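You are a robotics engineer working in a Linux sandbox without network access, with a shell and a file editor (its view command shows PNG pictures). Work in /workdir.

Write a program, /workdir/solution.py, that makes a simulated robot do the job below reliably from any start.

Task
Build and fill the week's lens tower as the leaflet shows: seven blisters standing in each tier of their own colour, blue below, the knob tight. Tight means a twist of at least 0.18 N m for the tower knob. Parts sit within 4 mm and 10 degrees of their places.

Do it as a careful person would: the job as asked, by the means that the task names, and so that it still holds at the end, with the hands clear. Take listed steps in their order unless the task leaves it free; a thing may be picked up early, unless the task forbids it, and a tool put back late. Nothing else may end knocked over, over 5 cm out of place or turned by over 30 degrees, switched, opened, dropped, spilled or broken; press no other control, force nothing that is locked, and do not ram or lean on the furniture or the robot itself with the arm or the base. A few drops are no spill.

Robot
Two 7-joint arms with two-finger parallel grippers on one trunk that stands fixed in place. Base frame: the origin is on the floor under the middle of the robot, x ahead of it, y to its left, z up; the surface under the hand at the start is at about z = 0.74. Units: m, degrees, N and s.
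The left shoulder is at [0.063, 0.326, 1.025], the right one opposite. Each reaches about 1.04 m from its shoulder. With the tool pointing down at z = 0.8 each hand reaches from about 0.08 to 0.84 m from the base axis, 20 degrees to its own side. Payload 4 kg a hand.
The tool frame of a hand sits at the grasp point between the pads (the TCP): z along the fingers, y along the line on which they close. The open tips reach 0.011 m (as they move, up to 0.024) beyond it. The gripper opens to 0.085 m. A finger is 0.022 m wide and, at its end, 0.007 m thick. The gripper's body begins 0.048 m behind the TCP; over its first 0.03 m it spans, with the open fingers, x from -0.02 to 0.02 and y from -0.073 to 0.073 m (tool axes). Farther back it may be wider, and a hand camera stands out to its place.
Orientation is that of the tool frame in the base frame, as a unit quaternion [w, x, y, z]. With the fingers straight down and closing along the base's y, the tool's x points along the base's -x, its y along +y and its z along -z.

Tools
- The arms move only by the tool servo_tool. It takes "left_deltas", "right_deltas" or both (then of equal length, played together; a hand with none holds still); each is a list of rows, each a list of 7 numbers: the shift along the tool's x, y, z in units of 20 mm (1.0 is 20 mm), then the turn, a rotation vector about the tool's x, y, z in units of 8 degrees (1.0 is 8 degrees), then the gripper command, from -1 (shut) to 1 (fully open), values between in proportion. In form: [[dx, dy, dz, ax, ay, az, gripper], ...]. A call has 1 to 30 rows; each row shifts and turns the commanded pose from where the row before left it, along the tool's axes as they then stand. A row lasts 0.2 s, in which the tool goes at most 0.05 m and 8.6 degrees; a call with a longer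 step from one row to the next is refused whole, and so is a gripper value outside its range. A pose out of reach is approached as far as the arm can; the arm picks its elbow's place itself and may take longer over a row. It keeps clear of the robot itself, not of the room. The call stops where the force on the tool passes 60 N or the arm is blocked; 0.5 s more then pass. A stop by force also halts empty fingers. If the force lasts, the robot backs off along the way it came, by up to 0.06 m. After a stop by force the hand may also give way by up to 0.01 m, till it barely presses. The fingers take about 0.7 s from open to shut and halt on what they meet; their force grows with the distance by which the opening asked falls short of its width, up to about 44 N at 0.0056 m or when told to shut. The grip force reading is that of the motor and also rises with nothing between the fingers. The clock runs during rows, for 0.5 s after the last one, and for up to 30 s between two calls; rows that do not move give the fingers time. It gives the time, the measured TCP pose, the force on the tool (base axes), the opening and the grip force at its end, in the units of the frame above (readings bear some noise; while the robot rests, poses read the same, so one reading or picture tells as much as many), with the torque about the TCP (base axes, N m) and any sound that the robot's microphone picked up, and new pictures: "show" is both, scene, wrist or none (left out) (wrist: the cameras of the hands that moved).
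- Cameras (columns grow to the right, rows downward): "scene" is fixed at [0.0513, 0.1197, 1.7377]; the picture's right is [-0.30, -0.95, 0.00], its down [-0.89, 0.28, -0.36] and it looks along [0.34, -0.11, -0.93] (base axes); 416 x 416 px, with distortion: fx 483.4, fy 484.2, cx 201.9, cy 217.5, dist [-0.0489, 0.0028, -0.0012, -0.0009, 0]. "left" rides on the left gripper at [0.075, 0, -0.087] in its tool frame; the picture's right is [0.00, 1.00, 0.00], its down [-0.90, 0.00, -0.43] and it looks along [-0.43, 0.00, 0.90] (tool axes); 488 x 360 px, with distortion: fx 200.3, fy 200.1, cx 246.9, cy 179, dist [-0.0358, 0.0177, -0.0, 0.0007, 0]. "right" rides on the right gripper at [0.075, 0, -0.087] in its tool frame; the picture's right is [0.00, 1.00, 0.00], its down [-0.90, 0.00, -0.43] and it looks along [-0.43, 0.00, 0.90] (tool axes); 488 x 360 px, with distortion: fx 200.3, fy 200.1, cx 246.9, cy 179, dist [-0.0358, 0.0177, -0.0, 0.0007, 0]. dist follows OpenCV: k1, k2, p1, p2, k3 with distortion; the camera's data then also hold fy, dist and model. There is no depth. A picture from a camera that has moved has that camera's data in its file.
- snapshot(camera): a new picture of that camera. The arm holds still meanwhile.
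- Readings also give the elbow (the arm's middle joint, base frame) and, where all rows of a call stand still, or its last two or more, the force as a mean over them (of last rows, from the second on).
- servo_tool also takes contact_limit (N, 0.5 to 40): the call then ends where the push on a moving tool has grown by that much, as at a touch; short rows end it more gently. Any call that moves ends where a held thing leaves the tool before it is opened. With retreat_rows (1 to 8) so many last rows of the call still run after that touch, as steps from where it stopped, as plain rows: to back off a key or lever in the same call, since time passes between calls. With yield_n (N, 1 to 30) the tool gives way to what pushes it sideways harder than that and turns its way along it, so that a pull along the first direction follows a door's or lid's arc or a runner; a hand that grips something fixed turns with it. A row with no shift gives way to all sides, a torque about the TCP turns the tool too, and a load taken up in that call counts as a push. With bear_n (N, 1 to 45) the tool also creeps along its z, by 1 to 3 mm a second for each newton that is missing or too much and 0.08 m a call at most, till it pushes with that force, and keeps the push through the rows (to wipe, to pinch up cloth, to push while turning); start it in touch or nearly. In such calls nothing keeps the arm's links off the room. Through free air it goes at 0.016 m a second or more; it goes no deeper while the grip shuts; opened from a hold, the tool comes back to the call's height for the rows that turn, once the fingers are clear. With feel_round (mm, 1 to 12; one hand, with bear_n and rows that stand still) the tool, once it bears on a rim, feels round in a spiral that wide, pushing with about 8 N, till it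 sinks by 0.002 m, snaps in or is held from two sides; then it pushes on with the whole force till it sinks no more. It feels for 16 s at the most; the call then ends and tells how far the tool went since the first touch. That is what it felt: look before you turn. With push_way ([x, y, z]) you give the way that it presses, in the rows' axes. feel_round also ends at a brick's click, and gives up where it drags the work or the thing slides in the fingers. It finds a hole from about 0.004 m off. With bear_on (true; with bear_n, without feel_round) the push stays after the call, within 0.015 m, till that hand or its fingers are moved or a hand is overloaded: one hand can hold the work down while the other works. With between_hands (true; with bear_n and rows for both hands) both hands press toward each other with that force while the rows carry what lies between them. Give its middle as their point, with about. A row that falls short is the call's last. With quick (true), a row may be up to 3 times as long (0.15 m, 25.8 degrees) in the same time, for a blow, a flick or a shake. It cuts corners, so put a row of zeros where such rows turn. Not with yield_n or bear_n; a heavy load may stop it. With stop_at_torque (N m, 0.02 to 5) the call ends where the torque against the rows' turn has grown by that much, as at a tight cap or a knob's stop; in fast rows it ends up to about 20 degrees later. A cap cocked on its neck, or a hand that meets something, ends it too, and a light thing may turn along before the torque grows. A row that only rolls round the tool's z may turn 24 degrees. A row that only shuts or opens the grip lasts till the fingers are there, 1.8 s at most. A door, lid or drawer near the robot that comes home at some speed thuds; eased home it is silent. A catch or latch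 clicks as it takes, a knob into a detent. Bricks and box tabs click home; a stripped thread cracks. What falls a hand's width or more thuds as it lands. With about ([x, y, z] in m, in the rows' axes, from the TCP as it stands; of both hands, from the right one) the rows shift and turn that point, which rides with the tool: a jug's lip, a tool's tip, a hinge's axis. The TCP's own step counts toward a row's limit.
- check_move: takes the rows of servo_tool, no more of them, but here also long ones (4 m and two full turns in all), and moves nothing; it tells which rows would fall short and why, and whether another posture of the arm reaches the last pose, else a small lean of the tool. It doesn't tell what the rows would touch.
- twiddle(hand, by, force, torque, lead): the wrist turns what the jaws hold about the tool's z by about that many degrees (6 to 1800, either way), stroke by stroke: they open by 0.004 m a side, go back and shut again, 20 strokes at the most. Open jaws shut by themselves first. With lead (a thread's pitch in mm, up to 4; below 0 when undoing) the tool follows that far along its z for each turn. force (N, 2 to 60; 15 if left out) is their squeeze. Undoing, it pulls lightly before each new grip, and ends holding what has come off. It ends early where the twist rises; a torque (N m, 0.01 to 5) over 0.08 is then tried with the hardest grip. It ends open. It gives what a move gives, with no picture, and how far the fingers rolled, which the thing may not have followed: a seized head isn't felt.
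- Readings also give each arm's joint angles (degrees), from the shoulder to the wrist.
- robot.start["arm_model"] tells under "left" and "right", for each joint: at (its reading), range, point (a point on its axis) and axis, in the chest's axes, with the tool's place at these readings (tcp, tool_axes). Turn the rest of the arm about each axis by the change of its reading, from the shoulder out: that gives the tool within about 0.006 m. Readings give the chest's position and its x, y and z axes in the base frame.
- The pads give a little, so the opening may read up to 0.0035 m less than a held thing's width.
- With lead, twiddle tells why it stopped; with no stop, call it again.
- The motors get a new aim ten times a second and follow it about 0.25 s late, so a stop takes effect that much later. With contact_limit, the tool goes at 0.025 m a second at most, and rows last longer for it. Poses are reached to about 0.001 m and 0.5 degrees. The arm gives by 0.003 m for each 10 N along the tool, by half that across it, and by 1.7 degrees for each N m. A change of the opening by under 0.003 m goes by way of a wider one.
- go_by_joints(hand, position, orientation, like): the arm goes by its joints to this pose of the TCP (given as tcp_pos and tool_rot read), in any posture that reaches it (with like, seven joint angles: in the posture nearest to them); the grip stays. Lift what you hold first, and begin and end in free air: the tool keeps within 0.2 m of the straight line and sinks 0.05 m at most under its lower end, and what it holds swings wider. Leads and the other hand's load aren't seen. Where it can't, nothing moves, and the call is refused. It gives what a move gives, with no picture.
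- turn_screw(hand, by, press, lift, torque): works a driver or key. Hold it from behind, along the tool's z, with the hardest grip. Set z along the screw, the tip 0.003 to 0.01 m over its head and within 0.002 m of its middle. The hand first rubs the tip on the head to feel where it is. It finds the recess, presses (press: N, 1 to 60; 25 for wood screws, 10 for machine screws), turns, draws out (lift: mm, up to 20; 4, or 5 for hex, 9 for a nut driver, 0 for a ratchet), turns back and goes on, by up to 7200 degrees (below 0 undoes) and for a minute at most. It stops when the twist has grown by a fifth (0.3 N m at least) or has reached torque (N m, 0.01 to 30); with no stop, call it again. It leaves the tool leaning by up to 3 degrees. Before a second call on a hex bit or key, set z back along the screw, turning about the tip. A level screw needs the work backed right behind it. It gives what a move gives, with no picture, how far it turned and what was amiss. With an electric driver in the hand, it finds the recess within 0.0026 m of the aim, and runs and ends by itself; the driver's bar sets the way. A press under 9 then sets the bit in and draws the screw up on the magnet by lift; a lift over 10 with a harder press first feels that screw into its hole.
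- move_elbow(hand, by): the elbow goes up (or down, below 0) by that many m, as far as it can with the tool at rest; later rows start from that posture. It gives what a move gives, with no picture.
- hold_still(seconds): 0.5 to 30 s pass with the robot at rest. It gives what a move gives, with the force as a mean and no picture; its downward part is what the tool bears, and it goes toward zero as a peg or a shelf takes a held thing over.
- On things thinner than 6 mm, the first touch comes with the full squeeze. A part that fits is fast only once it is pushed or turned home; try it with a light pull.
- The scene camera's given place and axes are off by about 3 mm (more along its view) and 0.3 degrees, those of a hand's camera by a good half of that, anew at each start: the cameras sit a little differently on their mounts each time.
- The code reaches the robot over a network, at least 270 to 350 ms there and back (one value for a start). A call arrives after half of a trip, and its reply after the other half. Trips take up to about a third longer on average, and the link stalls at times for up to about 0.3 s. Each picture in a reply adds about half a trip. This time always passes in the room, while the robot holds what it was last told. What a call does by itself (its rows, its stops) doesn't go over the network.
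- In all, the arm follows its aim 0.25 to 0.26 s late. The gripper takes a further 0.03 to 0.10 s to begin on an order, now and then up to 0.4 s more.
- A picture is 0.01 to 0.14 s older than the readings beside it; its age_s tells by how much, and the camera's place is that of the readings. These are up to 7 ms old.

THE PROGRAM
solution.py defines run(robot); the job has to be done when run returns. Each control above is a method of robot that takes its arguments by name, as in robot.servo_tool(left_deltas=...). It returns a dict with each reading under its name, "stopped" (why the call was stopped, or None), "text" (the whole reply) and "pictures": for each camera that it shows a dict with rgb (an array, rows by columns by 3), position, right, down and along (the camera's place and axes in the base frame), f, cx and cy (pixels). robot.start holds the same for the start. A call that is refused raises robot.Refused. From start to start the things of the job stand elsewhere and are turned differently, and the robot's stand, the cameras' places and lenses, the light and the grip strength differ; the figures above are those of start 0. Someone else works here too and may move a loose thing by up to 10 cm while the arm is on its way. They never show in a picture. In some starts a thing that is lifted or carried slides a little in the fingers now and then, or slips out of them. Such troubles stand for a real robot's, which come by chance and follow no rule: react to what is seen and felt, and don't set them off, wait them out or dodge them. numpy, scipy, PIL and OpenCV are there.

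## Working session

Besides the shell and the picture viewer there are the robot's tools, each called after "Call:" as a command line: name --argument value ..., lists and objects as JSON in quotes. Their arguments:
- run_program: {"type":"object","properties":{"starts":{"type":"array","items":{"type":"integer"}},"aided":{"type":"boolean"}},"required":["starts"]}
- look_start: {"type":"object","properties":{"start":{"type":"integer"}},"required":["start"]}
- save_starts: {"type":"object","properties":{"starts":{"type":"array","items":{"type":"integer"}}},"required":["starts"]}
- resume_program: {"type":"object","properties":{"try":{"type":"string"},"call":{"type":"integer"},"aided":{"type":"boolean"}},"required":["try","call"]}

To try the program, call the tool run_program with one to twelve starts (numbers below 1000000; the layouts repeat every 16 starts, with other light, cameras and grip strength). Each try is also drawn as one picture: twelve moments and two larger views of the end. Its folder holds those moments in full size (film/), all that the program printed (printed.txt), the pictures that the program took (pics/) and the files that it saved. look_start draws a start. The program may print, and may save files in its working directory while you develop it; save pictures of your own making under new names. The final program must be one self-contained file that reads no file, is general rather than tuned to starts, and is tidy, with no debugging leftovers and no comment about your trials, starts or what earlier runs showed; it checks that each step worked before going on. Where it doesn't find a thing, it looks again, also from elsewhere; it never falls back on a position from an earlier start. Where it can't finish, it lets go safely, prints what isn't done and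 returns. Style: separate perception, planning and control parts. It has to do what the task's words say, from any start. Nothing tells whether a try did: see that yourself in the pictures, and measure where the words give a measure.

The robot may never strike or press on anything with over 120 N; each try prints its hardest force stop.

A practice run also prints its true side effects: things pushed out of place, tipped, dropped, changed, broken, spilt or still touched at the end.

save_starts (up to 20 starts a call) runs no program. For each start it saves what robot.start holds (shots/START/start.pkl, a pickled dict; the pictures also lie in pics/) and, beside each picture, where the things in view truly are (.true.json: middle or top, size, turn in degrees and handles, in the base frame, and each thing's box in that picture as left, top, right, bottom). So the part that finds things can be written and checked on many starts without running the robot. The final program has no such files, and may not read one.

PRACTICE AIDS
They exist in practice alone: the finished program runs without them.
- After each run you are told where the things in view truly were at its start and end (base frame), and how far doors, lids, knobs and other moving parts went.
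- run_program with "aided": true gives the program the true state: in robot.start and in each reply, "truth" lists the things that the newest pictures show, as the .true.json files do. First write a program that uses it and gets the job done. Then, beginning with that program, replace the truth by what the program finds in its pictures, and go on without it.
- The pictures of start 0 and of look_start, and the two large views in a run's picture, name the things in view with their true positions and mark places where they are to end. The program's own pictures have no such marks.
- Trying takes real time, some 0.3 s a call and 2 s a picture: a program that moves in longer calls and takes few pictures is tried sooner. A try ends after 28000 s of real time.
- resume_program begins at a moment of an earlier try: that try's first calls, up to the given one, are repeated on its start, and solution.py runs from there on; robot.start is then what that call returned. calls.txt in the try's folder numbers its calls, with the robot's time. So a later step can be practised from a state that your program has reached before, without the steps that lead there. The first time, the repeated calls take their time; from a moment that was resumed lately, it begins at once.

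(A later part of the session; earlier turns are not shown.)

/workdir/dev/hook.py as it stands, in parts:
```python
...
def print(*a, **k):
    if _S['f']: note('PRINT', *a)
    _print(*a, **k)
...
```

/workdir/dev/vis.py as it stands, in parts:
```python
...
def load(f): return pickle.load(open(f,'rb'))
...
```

```bash
cd /workdir; cat src/e_planning.py src/f_control.py
```

```text
# ======================================================================================
# Planning
# ======================================================================================

DOWN = pose(rotation=np.diag([-1.0, 1.0, -1.0]))
PAD_HALF = 11 * MM
UPPER_ARM, FOREARM, WRIST = 0.421, 0.314, 0.310
ROW_TURN = 8.0


def attitude(yaw, lean=0.0):
    """The tool pointing down, its camera behind that heading, and leaning toward its camera."""
    return turn('z', yaw) @ turn('y', -lean) @ DOWN


def look_pose(target, distance, yaw, lean=0.0, slant=10.0):
    """The tool's pose that has `target` in the camera's view, `slant` degrees off the fingers' way."""
    axes = attitude(yaw, lean)
    sight = np.array([-np.sin(np.radians(slant)), 0, np.cos(np.radians(slant))])
    return pose(np.asarray(target) - carry(axes, sight * distance + place(CAMERA_SEAT))) @ axes


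def pinch(width, floor, lean):
    """The tool's pose, in a part's frame, that holds it with the pads' lowest edge at `floor`."""
    tip, axes = finger_reach(width), attitude(0, lean)
    touch = carry(axes, (6 * MM * np.sin(np.radians(lean)), 0, tip - 5 * MM))
    lowest = min(carry(axes, (x, 0, tip))[2] for x in (-PAD_HALF, PAD_HALF))
    return shift(-touch[0], 0, floor - lowest) @ axes


def shallow_pinch(width, floor, lean, depth):
    """The same, with the pads reaching only `depth` past the part's middle, toward a table."""
    grip = pinch(width, floor, lean)
    side = np.sign(lean)
    reach = max(side * carry(grip, (x, 0, finger_reach(width)))[0] for x in (-PAD_HALF, PAD_HALF))
    return shift(side * (depth - reach)) @ grip


def hand_points(opening):
    """Points on the skin of the gripper, its camera and the wrist, in the tool's frame."""
    tip, inner = finger_reach(opening), opening / 2
    xs = np.linspace(-PAD_HALF, PAD_HALF, 5)
    half = [*product(xs, (inner, inner + 8 * MM), (tip, tip - 0.006, tip - 0.012)),
            *product(xs, (inner, inner + 0.015), (tip - 0.02, tip - 0.028, tip - 0.037)),
            *product((-0.02, 0, 0.02), (inner + 0.005, inner + 0.026), (tip - 0.045,)),
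            *product((-0.02, 0, 0.02), np.linspace(0, max(0.05, inner + 0.031), 6), (-0.048, -0.063, -0.078))]
    body = [spokes(20) * radius - UP * back for radius, back in (
        (0.046, 0.083), (0.046, 0.095), (0.046, 0.11), (0.048, 0.125), (0.058, 0.14), (0.058, 0.16),
        (0.058, 0.18), (0.052, 0.21), (0.052, 0.25), (0.058, 0.3))]
    camera = place(CAMERA_SEAT) + np.array(list(product((-0.02, 0, 0.02), (-0.022, 0, 0.022), (-0.03, 0.005))))
    bulge = list(product((0.045, 0.06, 0.075), np.linspace(-0.048, 0.048, 7), (-0.14, -0.16, -0.18)))
    return np.vstack([half, np.array(half) * (1, -1, 1), *body, camera, bulge])


def skin_points(shape):
    """Points on the outside of a part, in its own frame."""
    solids = shape.solids(pose())
    return np.vstack([*(solid.corners() for solid in solids), *(solid.skin(0.015)[0] for solid in solids)])


def clearance(tools, points, solids):
    """The least gap between the points, carried through those poses, and the solids."""
    cloud = np.vstack([carry(tool, points) for tool in tools])
    return min([solid.distance(cloud).min() for solid in solids], default=1.0)


def shoulder(side):
    return np.array([0.063, side * 0.328, 1.025])


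def wound_yaws(tool, side, present):
    """The ways to count the tool's heading that keep the last joint in its range, the best first."""
    way = place(tool) - shoulder(side)
    seam = np.degrees(np.arctan2(way[1], way[0]))
    wound = (side * (heading(tool) - seam)) % 360
    counts = [count for count in (wound, wound - 360, wound + 360) if -40 < count < 400]
    counts.sort(key=lambda count: abs(seam + side * count - present) + 1000 * (abs(count - 180) > 192))
    return [seam + side * count for count in counts]


def strain(tool, side):
    """0 for a pose that the arm takes with ease; it grows toward the limits of the joints."""
    wrist = carry(tool, (0, 0, -WRIST))
    span = np.linalg.norm(wrist - shoulder(side))
    way = (wrist - shoulder(side)) / span
    along = np.clip((UPPER_ARM ** 2 - FOREARM ** 2 + span ** 2) / (2 * span), 0, UPPER_ARM)
    elbow = shoulder(side) + along * way + np.sqrt(UPPER_ARM ** 2 - along ** 2) * unit(UP - way[2] * way)
    forearm = unit(wrist - elbow)
    bend = np.degrees(np.arccos(np.clip(forearm @ tool[:3, 2], -1, 1)))
    offset = place(tool) - shoulder(side)
    seam = abs(wrap(heading(tool) - np.degrees(np.arctan2(offset[1], offset[0]))))
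    return float(3 * soft(span, 0.29, 0.24) + 3 * soft(span, 0.67, 0.73) + 2 * soft(bend, 40, 15)
                 + 3 * soft(bend, 98, 117) + soft(seam, 35, 0))


def between(start, start_yaw, end, end_yaw, step, swing=ROW_TURN):
    """Poses a row apart on the straight way from one pose to another."""
    first, last = (turn('z', -yaw)[:3, :3] @ tool[:3, :3] for tool, yaw in ((start, start_yaw), (end, end_yaw)))
    rest = Rotation.from_matrix(first.T @ last).as_rotvec()
    way = place(end) - place(start)
    count = max(1, int(np.ceil(max(np.linalg.norm(way) / step,
                                   (abs(end_yaw - start_yaw) + np.degrees(np.linalg.norm(rest))) / swing))))
    return [upright(place(start) + way * share, start_yaw + (end_yaw - start_yaw) * share)
            @ pose(rotation=first) @ nudge(np.r_[0, 0, 0, rest * share])
            for share in np.arange(1, count + 1) / count]


def at_height(tool, height):
    return shift(z=height - tool[2, 3]) @ tool


def detour(start, end, centre, radius):
    """Level points from start to end that go round a circle instead of through it."""
    way = np.linspace(start[:2], end[:2], 60) - centre[:2]
    angles = np.unwrap(np.arctan2(way[:, 1], way[:, 0]))
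    spans = np.maximum(np.hypot(*way.T), min(radius, *np.hypot(*way[[0, -1]].T)))
    gone = np.r_[0, np.cumsum(np.hypot(np.diff(spans), spans[1:] * np.diff(angles)) + 1e-9)]
    angles, spans = (np.interp(np.linspace(0, gone[-1], 60), gone, values) for values in (angles, spans))
    return centre[:2] + spans[:, None] * np.c_[np.cos(angles), np.sin(angles)]


def plan_route(start, start_yaw, end, end_yaw, points, solids, step, avoid=None):
    """Up, across as low as the solids allow, and down; None if no height is clear.

    With `avoid`, a centre and a radius, the way across goes round that circle.
    """
    track = detour(place(start), place(end), *avoid) if avoid else np.linspace(start[:2, 3], end[:2, 3], 60)
    stretch = max(1, np.hypot(*np.diff(track, axis=0).T).sum() / max(apart(start, end), MM))

    def across(floor, spacing):
        tools = [start, *between(start, start_yaw, end, end_yaw, spacing / stretch)]
        spots = [np.interp(np.linspace(0, 1, len(tools)), np.linspace(0, 1, 60), column) for column in track.T]
        return [pose((x, y, max(tool[2, 3], floor)), tool[:3, :3]) for tool, x, y in zip(tools, *spots)]

    low, high = sorted((start[2, 3], end[2, 3]))
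    for floor in np.r_[np.arange(low, high, 0.02), high + np.arange(0, 0.3, 0.02)]:
        if clearance(across(floor, 0.015), points, solids) > 0.015:
            first, *rest = across(floor, step)
            up = [*between(start, start_yaw, first, start_yaw, step), first] if floor > start[2, 3] else []
            down = [rest[-1], *between(rest[-1], end_yaw, end, end_yaw, step)] if floor > end[2, 3] else []
            return up + rest + down
    return None


class Grip:
    """A way to hold a part: the tool's pose in the part's frame, and the width between the pads.

    The rank is 0 where the part can be built in as it is held, 1 where it can be stood upright
    for a better grip, and 2 or more where it can only be laid down some other way.
    `laid` is the part's attitude when it is put down. A part that tips as the fingers shut is
    approached at `pose` and ends up held at `held`.
    """

    def __init__(self, frame, width, rank, spare=0.016, laid=None, held=None):
        self.pose, self.width, self.rank, self.opening = frame, width, rank, width + spare
        self.laid = pose() if laid is None else laid
        self.held, self.tips = frame if held is None else held, held is not None

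    def lean(self):
        return 180 - tilt(self.pose)

    def retreat(self, frame):
        """The way out from a part at `frame`: as nearly upward as the pads allow."""
        tool = frame @ (self.held if self.tips and frame[2, 2] > 0 else self.pose)
        return unit(UP - tool[2, 1] * tool[:3, 1])

    def room(self, frame, solids):
        """The hand's clearance at a part; the finger tips are granted a closer pass than the rest."""
        points, tool = hand_points(self.opening), frame @ self.pose
        tips = points[:, 2] > finger_reach(self.opening) - 0.015
        tools = [pose(self.retreat(frame) * back) @ tool for back in (0, 0.012, 0.025)]
        return min(clearance(tools, points[tips], solids) + 6 * MM, clearance(tools, points[~tips], solids))


def round_grips(shape, seat, tower):
    """Grips across the hub. Low on the post, the hand has to lean to keep clear of the post's top."""
    width = 2 * shape.hub_radius
    floor = shape.height - 13 * MM if shape in (SPACER, KNOB) else shape.deck + 1.5 * MM
    grips = []
    for lean in (0, 10, 18, 26, 34, 45):
        frame = pinch(width, floor, lean)
        gap = clearance([seat @ frame], hand_points(width + 0.004), tower)
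        note('lean', lean, 'gap %.1f' % (gap * 1e3))  #D
        grips += [Grip(turn('z', yaw) @ frame, width, int(gap < 4 * MM)) for yaw in range(0, 360, 15)]
    if shape in (TIER, LID):
        return grips + [rim_grip(shape, yaw, roll) for yaw, roll in product(range(0, 360, 20), (0, 180))]
    aslant = pinch(width, floor, -45)
    across = shift(z=shape.height / 2) @ turn('y', -90) @ pinch(width, -6 * MM, 0)
    for yaw in range(0, 360, 20):
        about, back = turn('z', yaw), turn('z', -yaw)
        grips += [Grip(about @ aslant, width, 1),
                  Grip(about @ across, width, 2, laid=turn('y', 90) @ back),
                  Grip(turned_over(about, shape) @ aslant, width, 2, laid=turn('y', -90) @ back)]
    return grips


def rim_grip(shape, yaw, roll, pitch=25):
    """A grip on the rim of a disc that lies on its hub; it is put down on edge, to sink upright."""
    opening, gap = shape.deck + 0.014, shape.height - shape.deck
    level = turn('x', 90) @ turn('y', 90)
    tip = shift(0.003 + (gap - 8.5 * MM) / np.tan(np.radians(pitch)) - shape.radius, 0, 8.5 * MM - gap - shape.deck)
    approach = tip @ turn('y', pitch) @ level @ shift(0, opening / 2, -finger_reach(opening))
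    held = shift(0.014 - shape.radius, 0, -shape.deck / 2) @ level @ shift(z=-finger_reach(shape.deck))
    about = turn('z', yaw) @ turn('x', 180)
    return Grip(about @ approach @ turn('z', roll), shape.deck, 2, 0.014, turn('y', 45) @ turn('z', -yaw),
                about @ held @ turn('z', roll))


def blister_grips(slot_lean):
    """Grips on the plate above the rails, across the rails, and from end to end."""
    on_plate, width = shift(y=BLISTER.plate / 2 - BLISTER.half_depth), 2 * BLISTER.half_width
    depth = BLISTER.half_depth - 0.8 * MM

    def grip(frame, width, rank, spare):
        flat = squared_up(DOWN @ inverse(frame), BLISTER, 60)
        return Grip(frame, width, rank, spare, pose(rotation=flat[:3, :3]) if rank >= 2 else None)

    def plate_grip(yaw, lean, rank):
        frame = on_plate @ turn('z', yaw) @ pinch(0, BLISTER.rail_height + 3 * MM, lean)
        return grip(frame, BLISTER.plate, rank, 0.014)

    grips = [plate_grip(180, slot_lean, 0)]
    grips += [plate_grip(yaw, lean, 1 + (abs(lean) > 50))
              for yaw, lean in product((0, 180), (0, 20, -20, 35, -35, 48, -48, 90, -90))]
    grips += [grip(turn('z', yaw) @ shallow_pinch(width, 5 * MM, lean, depth), width, 1 + (abs(lean) > 50), 0.011)
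              for yaw, lean in product((90, -90), (33, 40, 48, 70, 90, -90))]
    grips += [grip(shift(z=BLISTER.height / 2) @ turn('x', face) @ turn('z', yaw) @ pinch(BLISTER.height, -depth, 0),
                   BLISTER.height, 2.5, 0.011) for face, yaw in product((90, -90), (0, 180))]
    return grips


def floor_at(height):
    return Box(pose(), (-2, -2, 0), (2, 2, height))


def floor_under(part):
    """The table or the mat, whichever a part lies on."""
    lowest = carry(part.pose, skin_points(part.shape))[:, 2].min()
    return floor_at(MAT_TOP if lowest > MAT_TOP - 3 * MM else TABLE_TOP)


class Scene:
    """What is known of the things on the table. The stack begins with the foot."""

    def __init__(self):
        self.loose, self.fixtures, self.stack, self.mat_points = [], [], [], []

    @property
    def foot(self):
        return self.stack[0]

    def named(self, name):
        return [part for part in self.loose if part.name == name]

    def parts(self, without=None):
        blisters = [Part('blister', BLISTER, tier.colour, tier.pose @ TIER.seat(day))
                    for tier in self.stack for day in tier.filled]
        return [part for part in [*self.loose, *self.fixtures, *self.stack, *blisters]
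                if part is not without and part.located]

    def solids(self, without=None):
        return [solid for part in self.parts(without) for solid in part.solids()]

    def next_seat(self):
        """The pose of the next part on the post, turned as the foot is."""
        return self.foot.pose @ shift(z=sum(part.shape.height for part in self.stack))

    def add_to_stack(self, part, frame):
        self.loose.remove(part)
        self.stack.append(part)
        part.pose, part.located = frame, True
        self.move_tower(frame)

    def move_tower(self, frame):
        """Puts the axis of every part of the stack through that pose."""
        for part in self.stack:
            part.pose = pose((*frame[:2, 3], part.pose[2, 3]), part.pose[:3, :3])

    def free_spots(self, radius, near, most=5):
        """Clear places on the mat for a thing of that radius, the roomiest and nearest first."""
        hull = cv2.convexHull(np.array(self.mat_points)[:, :2].astype(np.float32))
        spots = np.array([(x, y, MAT_TOP + 0.012) for x, y in GRID[::6, ::6].reshape(-1, 2)
                          if cv2.pointPolygonTest(hull, (x, y), True) > min(radius, 0.025)])
        room = np.min([solid.distance(spots) for solid in self.solids()], 0) - radius
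        merit = np.minimum(room, 0.06) - 0.1 * np.linalg.norm(spots[:, :2] - near[:2], axis=1) - (room < 0.01)
        chosen = []
        while len(chosen) < most and merit.max() > -0.5:
            chosen.append(spots[merit.argmax(), :2])
            merit[np.linalg.norm(spots[:, :2] - chosen[-1], axis=1) < 0.035] = -1
        return chosen

# ======================================================================================
# Control
# ======================================================================================

WIDE_OPEN = 0.085
SLIP_NOTICE = 4  # rows that pass before the robot reports a lost part
HOME_JOINTS = {'left': [-20, 20, -45, 95, 15, 75, 150], 'right': [-35, 20, -65, 95, 20, 78, 147]}


class Trouble(Exception):
    """A step did not work; the message says what was seen or felt."""


class Slipped(Trouble):
    """The part in the hand has left it."""


class Arm:
    """One arm with its gripper and its camera."""

    def __init__(self, robot, name):
        self.robot, self.name, self.side = robot, name, 1 if name == 'left' else -1
        self.mount, self.asked_opening, self.yaw = Mount(), WIDE_OPEN, 0.0
        self.load, self.grip, self.hold, self.offset = None, None, None, np.zeros(3)
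        self.read(robot.start)

    def call(self, control, **arguments):
        try:
            return getattr(self.robot, control)(**arguments)
        except self.robot.Refused as refusal:
            raise Trouble(f'{control} was refused: {refusal}') from None

    def read(self, reply):
        w, x, y, z = reply[self.name + '_tool_rot']
        self.tool = pose(reply[self.name + '_tcp_pos'] + self.offset, Rotation.from_quat([x, y, z, w]).as_matrix())
        self.yaw += wrap(heading(self.tool) - self.yaw)
        self.opening = reply[self.name + '_opening']
        self.force = np.array(reply[self.name + '_ft_force'])
        self.joints = np.array(reply[self.name + '_joint angles'])
        return reply

    def look(self):
        """Takes a picture. The camera's place tells the hand's better than the readings do."""
        view = View(self.call('snapshot', camera=self.name)['pictures'][self.name], self.opening, self.mount)
        self.offset += (place(view.tool) - place(self.tool)) / 2
        self.tool = view.tool
        return view

    def points(self):
        """Points on the hand and on what it holds, in the tool's frame."""
        points = hand_points(self.opening if self.load else self.asked_opening)
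        return np.vstack([points, carry(self.hold, skin_points(self.load.shape))]) if self.load else points

    def rows(self, tools):
        grip = float(np.clip(2 * self.asked_opening / WIDE_OPEN - 1, -1, 1))
        steps = [step_of(inverse(a) @ b) for a, b in zip([self.tool, *tools], tools)]
        return [[*map(float, step[:3] / 0.02), *map(float, np.degrees(step[3:]) / 8), grip] for step in steps]

    def follow(self, tools, **options):
        """Runs through poses that are a row apart. Gives the reason of a stop, or None."""
        rows = self.rows(tools)
        for first in range(0, len(rows), 30):
            yaw = self.yaw + sum(wrap(heading(b) - heading(a))
                                 for a, b in zip([self.tool, *tools[first:]], tools[first:first + 30]))
            track = [self.tool, *tools[first:first + 30]]
            reply = self.call('servo_tool', **{self.name + '_deltas': rows[first:first + 30]}, **options)
            self.yaw = (self.yaw + yaw) / 2 if reply['stopped'] else yaw
            self.read(reply)
            if self.load and (self.opening < self.grip.width / 2 or 'left the tool' in (reply['stopped'] or '')):
                reached = np.argmin([np.linalg.norm(place(tool) - place(self.tool)) for tool in track])
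                part = self.unload(track[max(reached - SLIP_NOTICE, 0)])
                raise Slipped(f'the {part.name} slipped out of the {self.name} hand')
            if reply['stopped']:
                return reply['stopped']
        return None

    def move(self, target, step=0.03, **options):
        """A straight move with little turning."""
        yaw = self.yaw + wrap(heading(target) - self.yaw)
        return self.follow(between(self.tool, self.yaw, target, yaw, step), **options)

    def rise(self, height, step=0.03):
        if height > self.tool[2, 3]:
            self.move(at_height(self.tool, height), step)

    def settle(self, target, within, tries=4):
        """Corrects the pose until it is level within `within` of the target."""
        for _ in range(tries):
            if apart(self.tool, target) < within and abs(self.tool[2, 3] - target[2, 3]) < within + MM:
                break
            if np.linalg.norm(self.force) > 5:
                break
            self.move(target)

    def routes(self, target, solids, avoid=None):
        """Yields the clear ways to a pose, the best first."""
        for yaw, circle_to_avoid in product(wound_yaws(target, self.side, self.yaw), [avoid, None][not avoid:]):
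            route = plan_route(self.tool, self.yaw, target, yaw, self.points(), solids,
                               0.03 if self.load else 0.045, circle_to_avoid)
            if route:
                yield route

    def effort(self, tool):
        return strain(tool, self.side) + abs(wound_yaws(tool, self.side, self.yaw)[0] - self.yaw) / 400

    def can_follow(self, tools):
        picks = np.unique(np.linspace(0, len(tools) - 1, min(len(tools), 30)).round().astype(int))
        try:
            reply = self.call('check_move', **{self.name + '_deltas': self.rows([tools[i] for i in picks])})
        except Trouble:
            return False
        return 'every row is in reach' in reply['text']

    def drive(self, route):
        stopped = self.follow(route)
        miss = step_of(inverse(route[-1]) @ self.tool)
        if stopped or np.linalg.norm(miss[:3]) > 0.012 or np.linalg.norm(miss[3:]) > np.radians(4):
            raise Trouble(f'the {self.name} arm did not arrive ({stopped or "out of reach"})')

    def set_opening(self, opening):
        self.asked_opening = opening
        self.follow([self.tool])

    def unload(self, tool):
        """Notes that the part left the hand at that pose, and gives the part."""
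        part, self.load = self.load, None
        part.pose = tool @ self.hold
        return part

    def let_go(self, spare):
        part = self.unload(self.tool)
        self.set_opening(self.grip.width + spare)
        return part

    def twist(self, degrees, torque):
        """Turns the knob between the fingers; gives how far, and whether the torque was reached."""
        reply = self.read(self.call('twiddle', hand=self.name, by=degrees, force=15, torque=torque,
                                    lead=KNOB.pitch / MM))
        self.asked_opening = self.opening
        return abs(reply.get('fingers rolled', 0)), 'rose to the torque' in (reply['stopped'] or '')

    def go_home(self):
        """Goes to the arm's own side, elbow up, with the last joint unwound, if there is a way."""
        self.rise(1.03)
        for x, y, z in ((0.42, 0.27, 1.07), (0.5, 0.22, 1.14), (0.42, 0.36, 1.12)):
            try:
                self.read(self.call('go_by_joints', hand=self.name, position=[x, self.side * y, z],
                                    orientation=[0, 0, 1, 0], like=HOME_JOINTS[self.name]))
            except Trouble:
                continue
            self.yaw = heading(self.tool)
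            return

    def wrist_is_flipped(self):
        return self.joints[5] < 0

    def rest_pose(self):
        return shift(0.36, self.side * 0.46, 1.06) @ attitude(self.side * 75)


class Arms:
    """Both arms. One works at a time, and its ways keep clear of what the scene holds."""

    def __init__(self, robot, scene):
        self.scene, self.both = scene, [Arm(robot, 'left'), Arm(robot, 'right')]

    def ranked(self, position, poses=()):
        """The arm on that side of the tower first, unless the poses are much easier for the other."""
        side = np.sign(position[1] - (self.scene.foot.pose[1, 3] if self.scene.stack else 0))
        return sorted(self.both, key=lambda arm: (arm.side != side) + sum(strain(tool, arm.side) for tool in poses))

    def make_way_for(self, arm):
        for other in self.both:
            if other is not arm and apart(other.tool, other.rest_pose()) > 0.02:
                self.travel(other, [other.rest_pose()])
        return arm

    def travel(self, arm, targets, then=None, avoid=None):
        """Goes to the first of the targets from which the arm can go on, and gives its number."""
        solids = [*self.scene.solids(), floor_at(TABLE_TOP)]
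        for fresh_posture in (not arm.load and arm.wrist_is_flipped(), True):
            if fresh_posture and targets:
                arm.go_home()
            for number, target in enumerate(targets):
                for route in arm.routes(target, solids, avoid):
                    if arm.can_follow(route + ([then[number]] if then else [])):
                        arm.drive(route)
                        return number
                note('no way', arm.name, number, brief(target))  #D
        raise Trouble(f'the {arm.name} arm finds no way')

    def view_poses(self, arm, position, distance, slant, yaws, leans):
        """Poses that show a place, the easiest and clearest first."""
        solids, points = self.scene.solids(), arm.points()
        tools, costs = [], []
        for extra, lean, yaw in product((0, 0.04, 0.09), leans, yaws):
            tool = look_pose(position, distance + extra, yaw, lean, slant)
            eye = place(tool @ CAMERA_SEAT)
            sight = np.linspace(position + unit(eye - position) * 0.05, eye, 20)
            if clearance([tool], points, solids) > 0.018:
                tools.append(tool)
                costs.append(arm.effort(tool) + 12 * extra + abs(lean - leans[0]) / 50
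                             + 1.5 * (clearance([pose()], sight, solids) < 0.01))
        return [tools[i] for i in np.argsort(costs)]

    def look_at(self, arm, position, distance=0.27, slant=8.0, leans=(0, 15)):
        """A picture of a place, from `slant` plus one of the leans off the vertical."""
        self.travel(arm, self.view_poses(arm, position, distance, slant, range(0, 360, 30), leans)[:8])
        return arm.look()

    def look_around(self, arm, position, earlier=()):
        """Up to three pictures of a place, from sides that are neither alike nor opposite."""
        arm.asked_opening, views = WIDE_OPEN, []

        def differs(yaw, others, by, period):
            return all(abs(wrap(yaw - heading(view.tool), period)) > by for view in others)

        for _ in range(3):
            yaws = [yaw for yaw in range(0, 360, 15) if differs(yaw, views, 50, 360) and differs(yaw, views, 35, 180)]
            best = [yaw for yaw in yaws if differs(yaw, views, 95, 360) and differs(yaw, earlier, 25, 360)]
            try:
                self.travel(arm, [tool for choice in (best, yaws)
                                  for tool in self.view_poses(arm, position, 0.21, 14, choice, (15, 0))[:4]])
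            except Trouble:
                break
            views.append(arm.look())
        return views
```

```bash
cd /workdir; cat dev/hook.py dev/env.py dev/flip.py dev/drop.py tmp/ed.py tmp/n.sh tmp/q3.py; ls runs | tail -30
```

```text
# ---------------- development hooks ----------------
import pickle as _pk, traceback as _tb, time as _tm
np.set_printoptions(precision=1, suppress=True, linewidth=200)
_T0 = _tm.time(); _CAP = [1100, 2700]
_S = {'t': 0.0, 'n': 0, 'pic': 0, 'log': [], 'f': None, 'job': None}
def brief(f): return '(%.1f %.1f %.1f y%.1f t%.1f)' % (*(place(f) * 1e3), heading(f), tilt(f))
def note(*a):
    t = '[%d %.0f p%d w%.0f] ' % (_S['n'], _S['t'], _S['pic'], (_tm.time() - _T0) / 60) + ' '.join(str(x) for x in a)
    if _S['f']: _S['f'].write(t + '\n'); _S['f'].flush()
    elif _S.get('echo'): print(t)
class _Proxy:
    def __init__(s, r): s._r = r; s.start = r.start; s.Refused = r.Refused
    def __getattr__(s, name):
        def call(**k):
            _S['n'] += 1
            if _S['n'] > _CAP[0] or _tm.time() - _T0 > _CAP[1]: raise RuntimeError('dev cap')
            k = _S.get('tamper', lambda n, k: k)(name, k)
            try: rep = getattr(s._r, name)(**k)
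            except s.Refused as e:
                note('REFUSED', name, str(e)[:300]); _S['log'].append({'name': name, 'args': k, 'refused': str(e)}); raise
            _S['t'] = rep.get('time', _S['t'])
            e = {'name': name, 'args': k, 'reply': {a: b for a, b in rep.items() if a != 'pictures'}, 'pics': {}}
            for c, p in (rep.get('pictures') or {}).items():
                _S['pic'] += 1
                e['pics'][c] = {**{a: b for a, b in p.items() if a != 'rgb'}, 'no': _S['pic']}
            j = _S['job']
            if e['pics'] and j is not None and k.get('camera') in ('left', 'right'):
                a = j.arms.both[k['camera'] == 'right']
                e['state'] = dict(tool=a.tool, opening=a.opening, mount=a.mount.error.copy(), hold=a.hold if a.load else None, load=a.load.name if a.load else None,
                                  parts=[(p.name, type(p.shape).__name__, p.pose) for p in j.scene.parts()])
            if name == 'check_move' and 'every row' not in rep['text']: note('check', rep['text'][:260].replace('\n', ' '))
            if name in ('twiddle',) or (rep.get('stopped') and ('contact_limit' not in k or 'left the' in rep['stopped'])): note(name, 'stopped', rep.get('stopped'), rep.get('left_tcp_pos'), rep.get('right_tcp_pos'))
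            for key in rep:
                if 'sound' in key and rep[key]: note('SOUND', rep[key])
            if e['pics'] and 'truth' in rep and e.get('state') and e['state']['load']:
                F = a.tool @ a.hold; sh = a.load.shape; mid = carry(F, (0, 0, sh.height / 2))
                T = [t for t in rep['truth'] if a.load.name.split()[-1] in t['name'] and 'centre' in t]
                if T:
                    t = min(T, key=lambda t: np.linalg.norm(np.array(t['centre']) - mid))
                    note('   TRUE hold', a.load.name, F[:3, :3].T @ (np.array(t['centre']) - mid) * 1e3, 'z %.0f' % (F[2, 3] * 1e3), {k: v for k, v in t.items() if k not in ('name', 'centre', 'box', 'handles', 'size', 'foot_top_z')})
            if e['pics'] and 'truth' in rep: _S.setdefault('truths', []).append(rep['truth'])
            _S['log'].append(e)
            return rep
        return call
_init = Builder.__init__
def _init2(self, robot): _init(self, robot); _S['job'] = self
Builder.__init__ = _init2
_identify = Scout.identify
def _identify2(self, part, views, spot):
    found = _identify(self, part, views, spot)
    known = [p.middle() for p in self.scene.parts(without=part) if p.shape is part.shape]
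    words = {'lid': 'cover', 'spacer': 'ring'}.get(part.name, part.name).split(); seen = []
    for T in _S.get('truths', [])[-len(views):]:
        for t in T:
            if all(w in t['name'] for w in words) and 'centre' in t and all(np.linalg.norm(np.array(t['centre']) - k) > 0.008 for k in known + seen):
                c = np.array(t['centre']); seen.append(c)
                note('   TRUE lies', c * 1e3, 'yaw', t.get('yaw'), 'tilt', t.get('tilt'), 'err', found and (carry(found[0], UP * part.shape.height / 2) - c) * 1e3)
    return found
Scout.identify = _identify2
_run = run
_print = print
def print(*a, **k):
    if _S['f']: note('PRINT', *a)
    _print(*a, **k)
def run(robot):
    _S['f'] = open('notes.txt', 'w'); t0 = _tm.process_time()
    try: _run(_Proxy(robot))
    except Exception:
        note(_tb.format_exc()); _print(_tb.format_exc()[-200:])
    note('end cpu %.0f' % (_tm.process_time() - t0))
    _pk.dump(_S['log'], open('log.pkl', 'wb'))
import glob,pickle,sys,os
def source(names=None):
    fs=sorted(glob.glob('/workdir/src/*.py'))
    return ''.join(open(f).read() for f in fs)
for _f in sorted(glob.glob('/workdir/src/*.py')): exec(compile(open(_f).read(),_f,'exec'))
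exec(open('/workdir/dev/hook.py').read()); _S['echo']=True
np.set_printoptions(precision=2,suppress=True,linewidth=170)
def q2R(q): return Rotation.from_quat([q[1],q[2],q[3],q[0]]).as_matrix()
def oldview(f,mount=None):
    d=pickle.load(open(f,'rb')); v=View(d['pic'],d['op'],mount or Mount()); v.truth=d['truth']; return v
def draw(view,items,centre=None,half=60,S=600,solids=(),gain=True):
    """items: list of (shape,frame) or point arrays"""
    pts=[]
    for it in items:
        if isinstance(it,tuple):
            sh,fr=it; o=sh.outline(carry(inverse(fr),view.eye)); P=carry(fr,o.points); P=P[view.sees(P,[*solids,*sh.masks(fr)])]
        else: P=np.array(it).reshape(-1,3)
        pts.append(view.project(P))
    c=np.vstack(pts).mean(0) if centre is None else view.project(np.array(centre))
    k=S/(2*half); M=np.array([[-k,0,S/2+k*c[0]],[0,-k,S/2+k*c[1]]])
    im=cv2.warpAffine(view.rgb[:,:,::-1].copy(),M,(S,S),flags=cv2.INTER_CUBIC)
    im=im*(245./np.percentile(im,99.7) if gain else 150)
    im=np.clip(im,0,255).astype(np.uint8)
    for p,col in zip(pts,[(0,0,255),(0,255,0),(0,255,255),(255,0,255)]*9):
        for q in p@M[:,:2].T+M[:,2]: cv2.circle(im,(int(q[0]*16),int(q[1]*16)),20,col,-1,cv2.LINE_AA,4)
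    return im
def sheet(ims,nc,out='/workdir/tmp/a.png'):
    ims=list(ims)
    while len(ims)%nc: ims.append(ims[0]*0)
    cv2.imwrite(out,np.vstack([np.hstack(ims[i:i+nc]) for i in range(0,len(ims),nc)]))
def label(im,t): cv2.putText(im,str(t),(4,16),0,0.5,(0,255,255),1,cv2.LINE_AA); return im
SH={'Foot':FOOT,'Tier':TIER,'Spacer':SPACER,'Lid':LID,'Knob':KNOB,'Blister':BLISTER,'Leaflet':LEAFLET,'Rack':RACK}
class Log:
    def __init__(s,d):
        s.d=d if d.startswith('/') else '/workdir/runs/'+d; s.L=pickle.load(open(s.d+'/log.pkl','rb')); s.P={}
        for i,e in enumerate(s.L):
            for c,p in e.get('pics',{}).items(): s.P[p['no']]=(i,c,p,e.get('state'))
        s.files=[f for f in sorted(glob.glob(s.d+'/pics/*.png')) if not os.path.basename(f).startswith('000_')]
        s.files.sort(key=lambda f:int(os.path.basename(f).split('_')[0]))
    def view(s,n,mount=None):
        i,c,p,st=s.P[n]; m=mount or Mount()
        if mount is None: m.error=st['mount']
        v=View({**p,'rgb':cv2.imread(s.files[n-1])[:,:,::-1]},st['opening'],m); v.state=st; v.call=i+1
        v.parts=[Part(a,SH.get(b),{'foot':'dark','knob':'dark','lid':'white','spacer':'white','blister':'blue' if f[2,3]<.8 else 'purple'}.get(a,a.split()[0]),f) for a,b,f in st['parts']]; return v
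def full(v,w=488): return cv2.resize(np.clip(v.rgb[::-1,::-1,::-1]*150,0,255).astype(np.uint8),(w,w*360//488),interpolation=cv2.INTER_AREA if w<488 else cv2.INTER_CUBIC)

# development: topples a round part on purpose, then lets the program stand it up and thread it
def _topple(self, name):
    part = self.scene.named(name)[0]; shape = part.shape
    grips = round_grips(shape, self.scene.next_seat(), self.scene.foot.solids())
    width = 2 * shape.hub_radius; small = shape.radius < 0.03
    floor = shape.height - 13 * MM if small else shape.deck + 1.5 * MM
    arm = self.arms.make_way_for(self.arms.ranked(place(part.pose))[0])
    mine = [Grip(turn('z', y) @ pinch(width, floor, -45), width, 0, laid=turn('y', -90 if small else -102) @ turn('z', -y)) for y in range(0, 360, 15)]
    if not small:
        mine = [Grip(turn('z', y) @ pinch(width, floor, 45), width, 0, laid=turn('y', 104) @ turn('z', -y)) for y in range(0, 360, 15)]
    self.handler.fetch(arm, part, mine)
    arm.grip.rank = 2
    self.handler.put_down(arm, [], arm)
    note('TOPPLED', name)
    self.handler.fetch(arm, part, grips)
    note('FETCHED', name)
    arm.look()
    g, arm.grip.rank = arm.grip, 1
    self.handler.put_down(arm, grips, arm); g.rank = 0
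    self.scout.find_again(part)
def _steps(self):
    name = ['knob', 'knob', 'lid', 'blue tier', 'knob', 'spacer', 'lid', 'purple tier'][_which(self.arms.both[0].robot) % 8]
    def go():
        try: _topple(self, name)
        except Trouble as t: print(t); self.handler.free_hands([])
    return [('stock', self.scout.take_stock), ('a', go), ('b', go)]
Builder.steps = _steps; _CAP[:] = [600, 1100]

# development: lets parts fall at random rows of their first carry
_P = {'blister': 0.65, 'other': 0.4}
_D = {'done': set(), 'left': None, 'part': None, 'rng': None}
def _tamper(name, k):
    j = _S['job']
    if name != 'servo_tool' or j is None: return k
    a = next((a for a in j.arms.both if a.load and a.name + '_deltas' in k), None)
    if a is None: _D['left'] = None; return k
    if _D['rng'] is None: _D['rng'] = np.random.default_rng(int(abs(a.robot.start['left_tcp_pos'][0]) * 1e4 + a.robot.start['left_joint angles'][0] * 10) % 99991 + _SEED)
    if id(a.load) not in _D['done']:
        _D['done'].add(id(a.load)); _D.setdefault('keep', []).append(a.load)
        _D['left'] = int(_D['rng'].integers(2, 19)) if _D['rng'].random() < _P['blister' if a.load.shape is BLISTER else 'other'] else None
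    rows = [list(r) for r in k[a.name + '_deltas']]
    if _D['left'] is None or 'contact_limit' in k or rows[0][6] > -1: return k
    if _D['left'] >= len(rows): _D['left'] -= len(rows); return k
    n, _D['left'] = _D['left'], None
    rows = (rows + [[0.0] * 6 + [-1.0]] * 6)[:min(n + 6, 30)]
    for r in rows[n:n + 3]: r[6] = 2 * (a.grip.width + 0.008) / WIDE_OPEN - 1
    rows[-1][:6] = [0.0] * 6
    note('DROP', a.load.name, 'row', n)
    return {a.name + '_deltas': rows}
_S['tamper'] = _tamper; _SEED = 0; _CAP[:] = [1500, 2400]
def sub(f,a,b,n=1):
    p='/workdir/src/'+f; s=open(p).read()
    assert s.count(a)>=1 and (n is None or s.count(a)==n),(f,s.count(a),a[:60])
    open(p,'w').write(s.replace(a,b))
def cut(f,a,z,b):
    p='/workdir/src/'+f; s=open(p).read()
    assert s.count(a)==1,(f,s.count(a),a[:60]); i=s.index(a); j=s.index(z,i+1) if z else len(s)
    open(p,'w').write(s[:i]+b+s[j:])
#!/bin/bash
# n.sh run pattern [width]
grep -v "blister?\|recognise\| lean [0-9]* gap" /workdir/runs/$1/notes.txt | grep -e "$2" | cut -c1-${3:-150}
import sys; sys.path.insert(0,'/workdir/dev')
from env import *
ims=[]
for a in sys.argv[1:]:
    r,n=a.split(':'); L=Log(r); ims.append(label(full(L.view(int(n))),a))
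sheet(ims,2)
021_start0
021_start11
021_start4
021_start8
022_start0
022_start11
022_start4
022_start8
023_start0
023_start4
023_start8
023_start9
024_start1
024_start10
024_start12
024_start13
024_start15
024_start2
024_start3
024_start5
024_start6
024_start7
025_start0
025_start1
025_start2
025_start3
025_start4
025_start5
025_start6
025_start7
```

```bash
cd /workdir; cat runs/025_start7/notes.txt | cut -c1-170 | head -70; cat runs/025_start7/printed.txt | tail -30 | cut -c1-250; ls runs/025_start7
```

```text
[19 24 p4 w1] recognise Foot 2 score 0.65 share 0.93 (466.8 48.9 748.0 y-0.0 t0.0)
[19 24 p4 w1] recognise Tier 2 score 0.80 share 0.84 (495.2 -117.3 740.0 y25.8 t0.0)
[19 24 p4 w1] recognise Tier 2 score 0.82 share 1.00 (506.1 225.8 748.0 y45.6 t0.0)
[31 46 p8 w1] mount right [ 1.  -0.8  0.5] [-0.2 -0.1 -0. ] [1. 1. 1. 1.] (496.1 -117.8 742.9 y25.8 t0.0)
[31 46 p8 w1] blister? purple score 0.67 share 0.85 (296.2 -91.4 752.0 y179.9 t0.0)
[31 46 p8 w1] blister? purple score 0.61 share 0.77 (300.5 -141.4 752.0 y-178.3 t0.0)
[31 46 p8 w1] blister? purple score 0.50 share 0.59 (296.6 -194.7 752.0 y-178.3 t0.0)
[31 46 p8 w1] blister? purple score 0.58 share 0.57 (376.6 -65.4 752.0 y177.8 t0.0)
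[31 46 p8 w1] blister? purple score 0.52 share 0.50 (377.0 -117.3 752.0 y178.5 t0.0)
[31 46 p8 w1] blister? purple score 0.52 share 0.50 (377.0 -117.3 752.0 y178.5 t0.0)
[31 46 p8 w1] blister? purple score 0.48 share 0.53 (377.1 -220.0 752.0 y-178.5 t0.0)
[31 46 p8 w1] blister? purple score 0.48 share 0.53 (377.1 -220.0 752.0 y-178.5 t0.0)
[31 46 p8 w1] blister? purple score 0.54 share 0.44 (375.7 -117.0 752.0 y-179.8 t0.0)
[31 46 p8 w1] blister? purple score 0.54 share 0.44 (375.7 -117.0 752.0 y-179.8 t0.0)
[31 46 p8 w1] blister? purple score 0.54 share 0.65 (378.8 -166.6 752.0 y-177.3 t0.0)
[31 46 p8 w1] blister? purple score 0.52 share 0.49 (378.0 -116.1 752.0 y-178.1 t0.0)
[31 46 p8 w2] blister? purple score 0.52 share 0.49 (378.0 -116.1 752.0 y-178.1 t0.0)
[31 46 p8 w2] blister? purple score 0.50 share 0.52 (376.9 -220.2 752.0 y-179.0 t0.0)
[31 46 p8 w2] blister? purple score 0.50 share 0.52 (376.9 -220.2 752.0 y-179.0 t0.0)
[31 46 p8 w2] blister? purple score 0.29 share 0.22 (335.9 -185.4 752.0 y-176.7 t0.0)
[31 46 p8 w2] blister? purple score 0.35 share 0.25 (332.4 -183.5 752.0 y-162.4 t0.0)
[34 60 p9 w2] blister? purple score 0.65 share 0.66 (297.1 -92.3 752.0 y-177.4 t0.0)
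[34 60 p9 w2] blister? purple score 0.56 share 0.60 (296.5 -142.9 752.0 y-179.2 t0.0)
[34 60 p9 w2] blister? purple score 0.48 share 0.65 (300.0 -192.4 752.0 y-177.5 t0.0)
[34 60 p9 w2] blister? purple score 0.48 share 0.65 (300.0 -192.4 752.0 y-177.5 t0.0)
[34 60 p9 w2] blister? purple score 0.55 share 0.52 (375.6 -64.8 752.0 y178.8 t0.0)
[34 60 p9 w2] blister? purple score 0.54 share 0.52 (375.5 -117.1 752.0 y-179.4 t0.0)
[34 60 p9 w2] blister? purple score 0.50 share 0.41 (378.3 -168.0 752.0 y177.7 t0.0)
[34 60 p9 w2] blister? purple score 0.50 share 0.41 (378.3 -168.0 752.0 y177.7 t0.0)
[34 60 p9 w2] blister? purple score 0.48 share 0.53 (377.1 -220.0 752.0 y-178.5 t0.0)
[34 60 p9 w2] blister? purple score 0.48 share 0.53 (377.1 -220.0 752.0 y-178.5 t0.0)
[34 60 p9 w2] blister? purple score 0.52 share 0.40 (378.3 -168.0 752.0 y177.7 t0.0)
[34 60 p9 w2] blister? purple score 0.52 share 0.40 (378.3 -168.0 752.0 y177.7 t0.0)
[34 60 p9 w2] blister? purple score 0.47 share 0.68 (300.4 -192.2 752.0 y-177.5 t0.0)
[34 60 p9 w2] blister? purple score 0.47 share 0.68 (300.4 -192.2 752.0 y-177.5 t0.0)
[34 60 p9 w2] blister? purple score 0.28 share 0.28 (311.8 -144.6 752.0 y179.4 t0.0)
[34 60 p9 w2] blister? purple score 0.28 share 0.28 (311.8 -144.6 752.0 y179.4 t0.0)
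[37 72 p10 w2] blister? purple score 0.59 share 0.62 (295.8 -90.8 752.0 y178.2 t0.0)
[37 72 p10 w2] blister? purple score 0.58 share 0.60 (296.5 -143.0 752.0 y-179.3 t0.0)
[37 72 p10 w2] blister? purple score 0.48 share 0.63 (300.0 -192.5 752.0 y-177.5 t0.0)
[37 72 p10 w2] blister? purple score 0.48 share 0.63 (300.0 -192.5 752.0 y-177.5 t0.0)
[37 72 p10 w2] blister? purple score 0.56 share 0.67 (375.7 -64.9 752.0 y178.9 t0.0)
[37 72 p10 w2] blister? purple score 0.53 share 0.43 (375.8 -117.1 752.0 y-179.9 t0.0)
[37 72 p10 w2] blister? purple score 0.53 share 0.43 (375.8 -117.1 752.0 y-179.9 t0.0)
[37 72 p10 w3] blister? purple score 0.48 share 0.53 (377.1 -220.0 752.0 y-178.5 t0.0)
[37 72 p10 w3] blister? purple score 0.48 share 0.53 (377.1 -220.0 752.0 y-178.5 t0.0)
[37 72 p10 w3] blister? purple score 0.53 share 0.43 (375.7 -117.1 752.0 y-179.9 t0.0)
[37 72 p10 w3] blister? purple score 0.53 share 0.43 (375.7 -117.1 752.0 y-179.9 t0.0)
[37 72 p10 w3] blister? purple score 0.52 share 0.40 (378.3 -168.0 752.0 y177.7 t0.0)
[37 72 p10 w3] blister? purple score 0.52 share 0.40 (378.3 -168.0 752.0 y177.7 t0.0)
[37 72 p10 w3] blister? purple score 0.47 share 0.68 (300.4 -192.2 752.0 y-177.5 t0.0)
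[37 72 p10 w3] blister? purple score 0.47 share 0.68 (300.4 -192.2 752.0 y-177.5 t0.0)
[37 72 p10 w3] blister? purple score 0.28 share 0.28 (311.8 -144.6 752.0 y179.4 t0.0)
[37 72 p10 w3] blister? purple score 0.28 share 0.28 (311.8 -144.6 752.0 y179.4 t0.0)
[37 72 p10 w3] blister? purple score 0.29 share 0.26 (311.5 -93.0 752.0 y176.6 t0.0)
[37 72 p10 w3] blister? purple score 0.29 share 0.26 (311.5 -93.0 752.0 y176.6 t0.0)
[40 89 p11 w3] blister? purple score 0.59 share 0.69 (295.5 -91.4 752.0 y175.7 t0.0)
[40 89 p11 w3] blister? purple score 0.62 share 0.72 (295.5 -143.1 752.0 y-179.1 t0.0)
[40 89 p11 w3] blister? purple score 0.39 share 0.50 (296.2 -194.8 752.0 y-178.6 t0.0)
[40 89 p11 w3] blister? purple score 0.39 share 0.50 (296.2 -194.8 752.0 y-178.6 t0.0)
[40 89 p11 w3] blister? purple score 0.56 share 0.67 (375.7 -64.9 752.0 y178.9 t0.0)
[40 89 p11 w3] blister? purple score 0.53 share 0.43 (375.8 -117.1 752.0 y-179.9 t0.0)
[40 89 p11 w3] blister? purple score 0.53 share 0.43 (375.8 -117.1 752.0 y-179.9 t0.0)
[40 89 p11 w3] blister? purple score 0.52 share 0.42 (375.8 -117.1 752.0 y-179.9 t0.0)
[40 89 p11 w3] blister? purple score 0.52 share 0.42 (375.8 -117.1 752.0 y-179.9 t0.0)
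[40 89 p11 w3] blister? purple score 0.60 share 0.66 (373.3 -168.6 752.0 y-178.9 t0.0)
[40 89 p11 w3] blister? purple score 0.52 share 0.42 (375.8 -117.1 752.0 y-179.9 t0.0)
[40 89 p11 w3] blister? purple score 0.52 share 0.42 (375.8 -117.1 752.0 y-179.9 t0.0)
[40 89 p11 w3] blister? purple score 0.49 share 0.50 (376.8 -220.6 752.0 y-179.9 t0.0)
[40 89 p11 w3] blister? purple score 0.49 share 0.50 (376.8 -220.6 752.0 y-179.9 t0.0)
Stopped: no foot is in sight. Not done: stock, a, b.
calls.txt
film
film.png
log.pkl
notes.txt
pics
printed.txt
solution.py
```

```bash
cd /workdir; tmp/n.sh 025_start1 . 170 | tail -50
```

```text
[239 696 p65 w17] fallen? 0.99 share 0.01 (167.8 -226.7 778.0 y111.2 t166.6) (164.1 -229.9 760.5 y-68.5 t10.1)
[239 696 p65 w17] either way [('0.01', 137, '(191.7 -127.3 779.4 y-11.3 t97.5)'), ('0.01', 139, '(173.7 -122.8 777.0 y168.6 t82.8)')]
[239 696 p65 w17] fallen? 0.73 share 0.01 (191.7 -127.3 779.3 y-11.4 t97.4) (173.7 -122.8 777.0 y168.6 t82.8)
[239 696 p65 w17] find again knob [ 330. -140.  763.] 3 None
[250 729 p68 w18] either way [('0.65', 69, '(284.5 418.5 747.5 y-0.2 t28.9)'), ('0.46', 69, '(283.4 427.1 763.4 y179.9 t153.3)')]
[250 729 p68 w18] fallen? 0.25 share 0.65 (284.5 418.6 747.4 y-0.2 t28.8) (284.5 418.5 747.5 y-0.2 t28.9)
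[250 729 p68 w18] find again knob [330. 140. 763.] 3 ('(284.8 417.7 747.4 y-0.4 t31.1)', True)
[260 751 p71 w18] either way [('0.10', 177, '(328.7 481.1 761.3 y175.5 t158.8)'), ('0.11', 173, '(322.3 483.1 743.5 y-5.4 t20.4)')]
[260 751 p71 w18] fallen? 0.83 share 0.11 (329.2 483.2 762.2 y174.7 t160.4) (322.3 483.1 743.5 y-5.4 t20.4)
[260 751 p71 w18] either way [('0.14', 167, '(280.4 517.1 774.6 y-142.4 t144.1)'), ('0.10', 167, '(271.2 520.9 760.5 y39.1 t31.0)')]
[260 751 p71 w18] fallen? 0.86 share 0.10 (283.3 516.6 773.9 y-142.7 t142.9) (271.2 520.9 760.5 y39.1 t31.0)
[260 751 p71 w18] either way [('0.11', 177, '(328.7 481.0 761.4 y175.6 t159.1)'), ('0.11', 173, '(322.4 483.2 743.8 y-5.2 t20.5)')]
[260 751 p71 w18] fallen? 0.84 share 0.11 (329.3 482.9 762.2 y174.7 t160.0) (322.4 483.2 743.8 y-5.2 t20.5)
[260 751 p71 w18] find again knob [284.1 422.5 763. ] 3 None
[264 770 p71 w18] Traceback (most recent call last):
  File "solution.py", line 2363, in run
    try: _run(_Proxy(robot))
         ~~~~^^^^^^^^^^^^^^^
  File "solution.py", line 2289, in run
    steps[0][1]()
    ~~~~~~~~~~~^^
  File "solution.py", line 2395, in go
    try: _topple(self, name)
         ~~~~~~~^^^^^^^^^^^^
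  File "solution.py", line 2382, in _topple
    self.handler.fetch(arm, part, mine)
    ~~~~~~~~~~~~~~~~~~^^^^^^^^^^^^^^^^^
  File "solution.py", line 1873, in fetch
    self.scout.find_again(part)
    ~~~~~~~~~~~~~~~~~~~~~^^^^^^
  File "solution.py", line 1843, in find_again
    views = self.arms.look_around(self.arm_at(spot), spot, views)
  File "solution.py", line 1670, in look_around
    self.travel(arm, [tool for choice in (best, yaws)
    ~~~~~~~~~~~^^^^^^^^^^^^^^^^^^^^^^^^^^^^^^^^^^^^^^
                      for tool in self.view_poses(arm, position, 0.21, 14, choice, (15, 0))[:4]])
                      ^^^^^^^^^^^^^^^^^^^^^^^^^^^^^^^^^^^^^^^^^^^^^^^^^^^^^^^^^^^^^^^^^^^^^^^^^^^
  File "solution.py", line 1634, in travel
    if arm.can_follow(route + ([then[number]] if then else [])):
       ~~~~~~~~~~~~~~^^^^^^^^^^^^^^^^^^^^^^^^^^^^^^^^^^^^^^^^^^
  File "solution.py", line 1557, in can_follow
    reply = self.call('check_move', **{self.name + '_deltas': self.rows([tools[i] for i in picks])})
  File "solution.py", line 1477, in call
    return getattr(self.robot, control)(**arguments)
           ~~~~~~~~~~~~~~~~~~~~~~~~~~~~^^^^^^^^^^^^^
  File "solution.py", line 2312, in call
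    if _S['n'] > _CAP[0] or _tm.time() - _T0 > _CAP[1]: raise RuntimeError('dev cap')
                                                        ^^^^^^^^^^^^^^^^^^^^^^^^^^^^^
RuntimeError: dev cap
[264 770 p71 w18] end cpu 350
```

```bash
cd /workdir; grep -v "blister?" runs/025_start7/notes.txt | cut -c1-170 | head -40; python - <<'E'
import pickle
L=pickle.load(open('runs/025_start7/log.pkl','rb'))
seen=set()
for i,e in enumerate(L):
    for t in e.get('reply',{}).get('truth',[]):
        if any(w in t['name'] for w in('tier','foot','base','mat')):
            k=(t['name'],tuple(round(x,3) for x in t.get('centre',t.get('top',[0]))))
            if k not in seen: seen.add(k); print(i+1,k,t.get('yaw'),t.get('tilt'))
E
```

```text
[19 24 p4 w1] recognise Foot 2 score 0.65 share 0.93 (466.8 48.9 748.0 y-0.0 t0.0)
[19 24 p4 w1] recognise Tier 2 score 0.80 share 0.84 (495.2 -117.3 740.0 y25.8 t0.0)
[19 24 p4 w1] recognise Tier 2 score 0.82 share 1.00 (506.1 225.8 748.0 y45.6 t0.0)
[31 46 p8 w1] mount right [ 1.  -0.8  0.5] [-0.2 -0.1 -0. ] [1. 1. 1. 1.] (496.1 -117.8 742.9 y25.8 t0.0)
[54 126 p15 w4] mount left [ 0.9  1.6 -0.3] [-0.3  0.1  0. ] [1. 1. 1. 1.] (509.7 227.7 748.3 y45.6 t0.0)
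[54 126 p15 w4] recognise Foot 2 score 0.65 share 0.44 (470.3 47.7 748.0 y-0.0 t0.0)
[59 142 p16 w5] recognise Foot 2 score 0.65 share 0.44 (470.3 47.7 748.0 y-0.0 t0.0)
[64 148 p17 w5] recognise Foot 2 score 0.65 share 0.44 (470.3 47.7 748.0 y-0.0 t0.0)
[69 156 p18 w5] recognise Foot 2 score 0.65 share 0.44 (470.3 47.7 748.0 y-0.0 t0.0)
[74 164 p19 w5] recognise Foot 2 score 0.65 share 0.44 (470.3 47.7 748.0 y-0.0 t0.0)
[79 174 p20 w6] recognise Foot 2 score 0.65 share 0.44 (470.3 47.7 748.0 y-0.0 t0.0)
[84 183 p21 w6] recognise Foot 2 score 0.65 share 0.44 (470.3 47.7 748.0 y-0.0 t0.0)
[89 193 p22 w6] recognise Foot 2 score 0.65 share 0.44 (470.3 47.7 748.0 y-0.0 t0.0)
[94 203 p23 w6] recognise Foot 2 score 0.65 share 0.44 (470.3 47.7 748.0 y-0.0 t0.0)
[99 213 p24 w6] recognise Foot 2 score 0.65 share 0.44 (470.3 47.7 748.0 y-0.0 t0.0)
[104 224 p25 w7] recognise Foot 2 score 0.65 share 0.44 (470.3 47.7 748.0 y-0.0 t0.0)
[110 240 p26 w7] recognise Foot 2 score 0.66 share 0.45 (470.4 47.9 748.0 y-0.0 t0.0)
[115 255 p27 w7] recognise Foot 2 score 0.66 share 0.45 (470.4 47.9 748.0 y-0.0 t0.0)
[115 255 p27 w7] PRINT Stopped: no foot is in sight. Not done: stock, a, b.
[118 264 p27 w7] end cpu 102
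1 ('tower foot', (0.471, 0.05, 0.829)) -90.0 0
1 ('blue tier', (0.511, 0.227, 0.765)) -70.0 0
1 ('purple tier', (0.496, -0.118, 0.765)) -90.0 0
```

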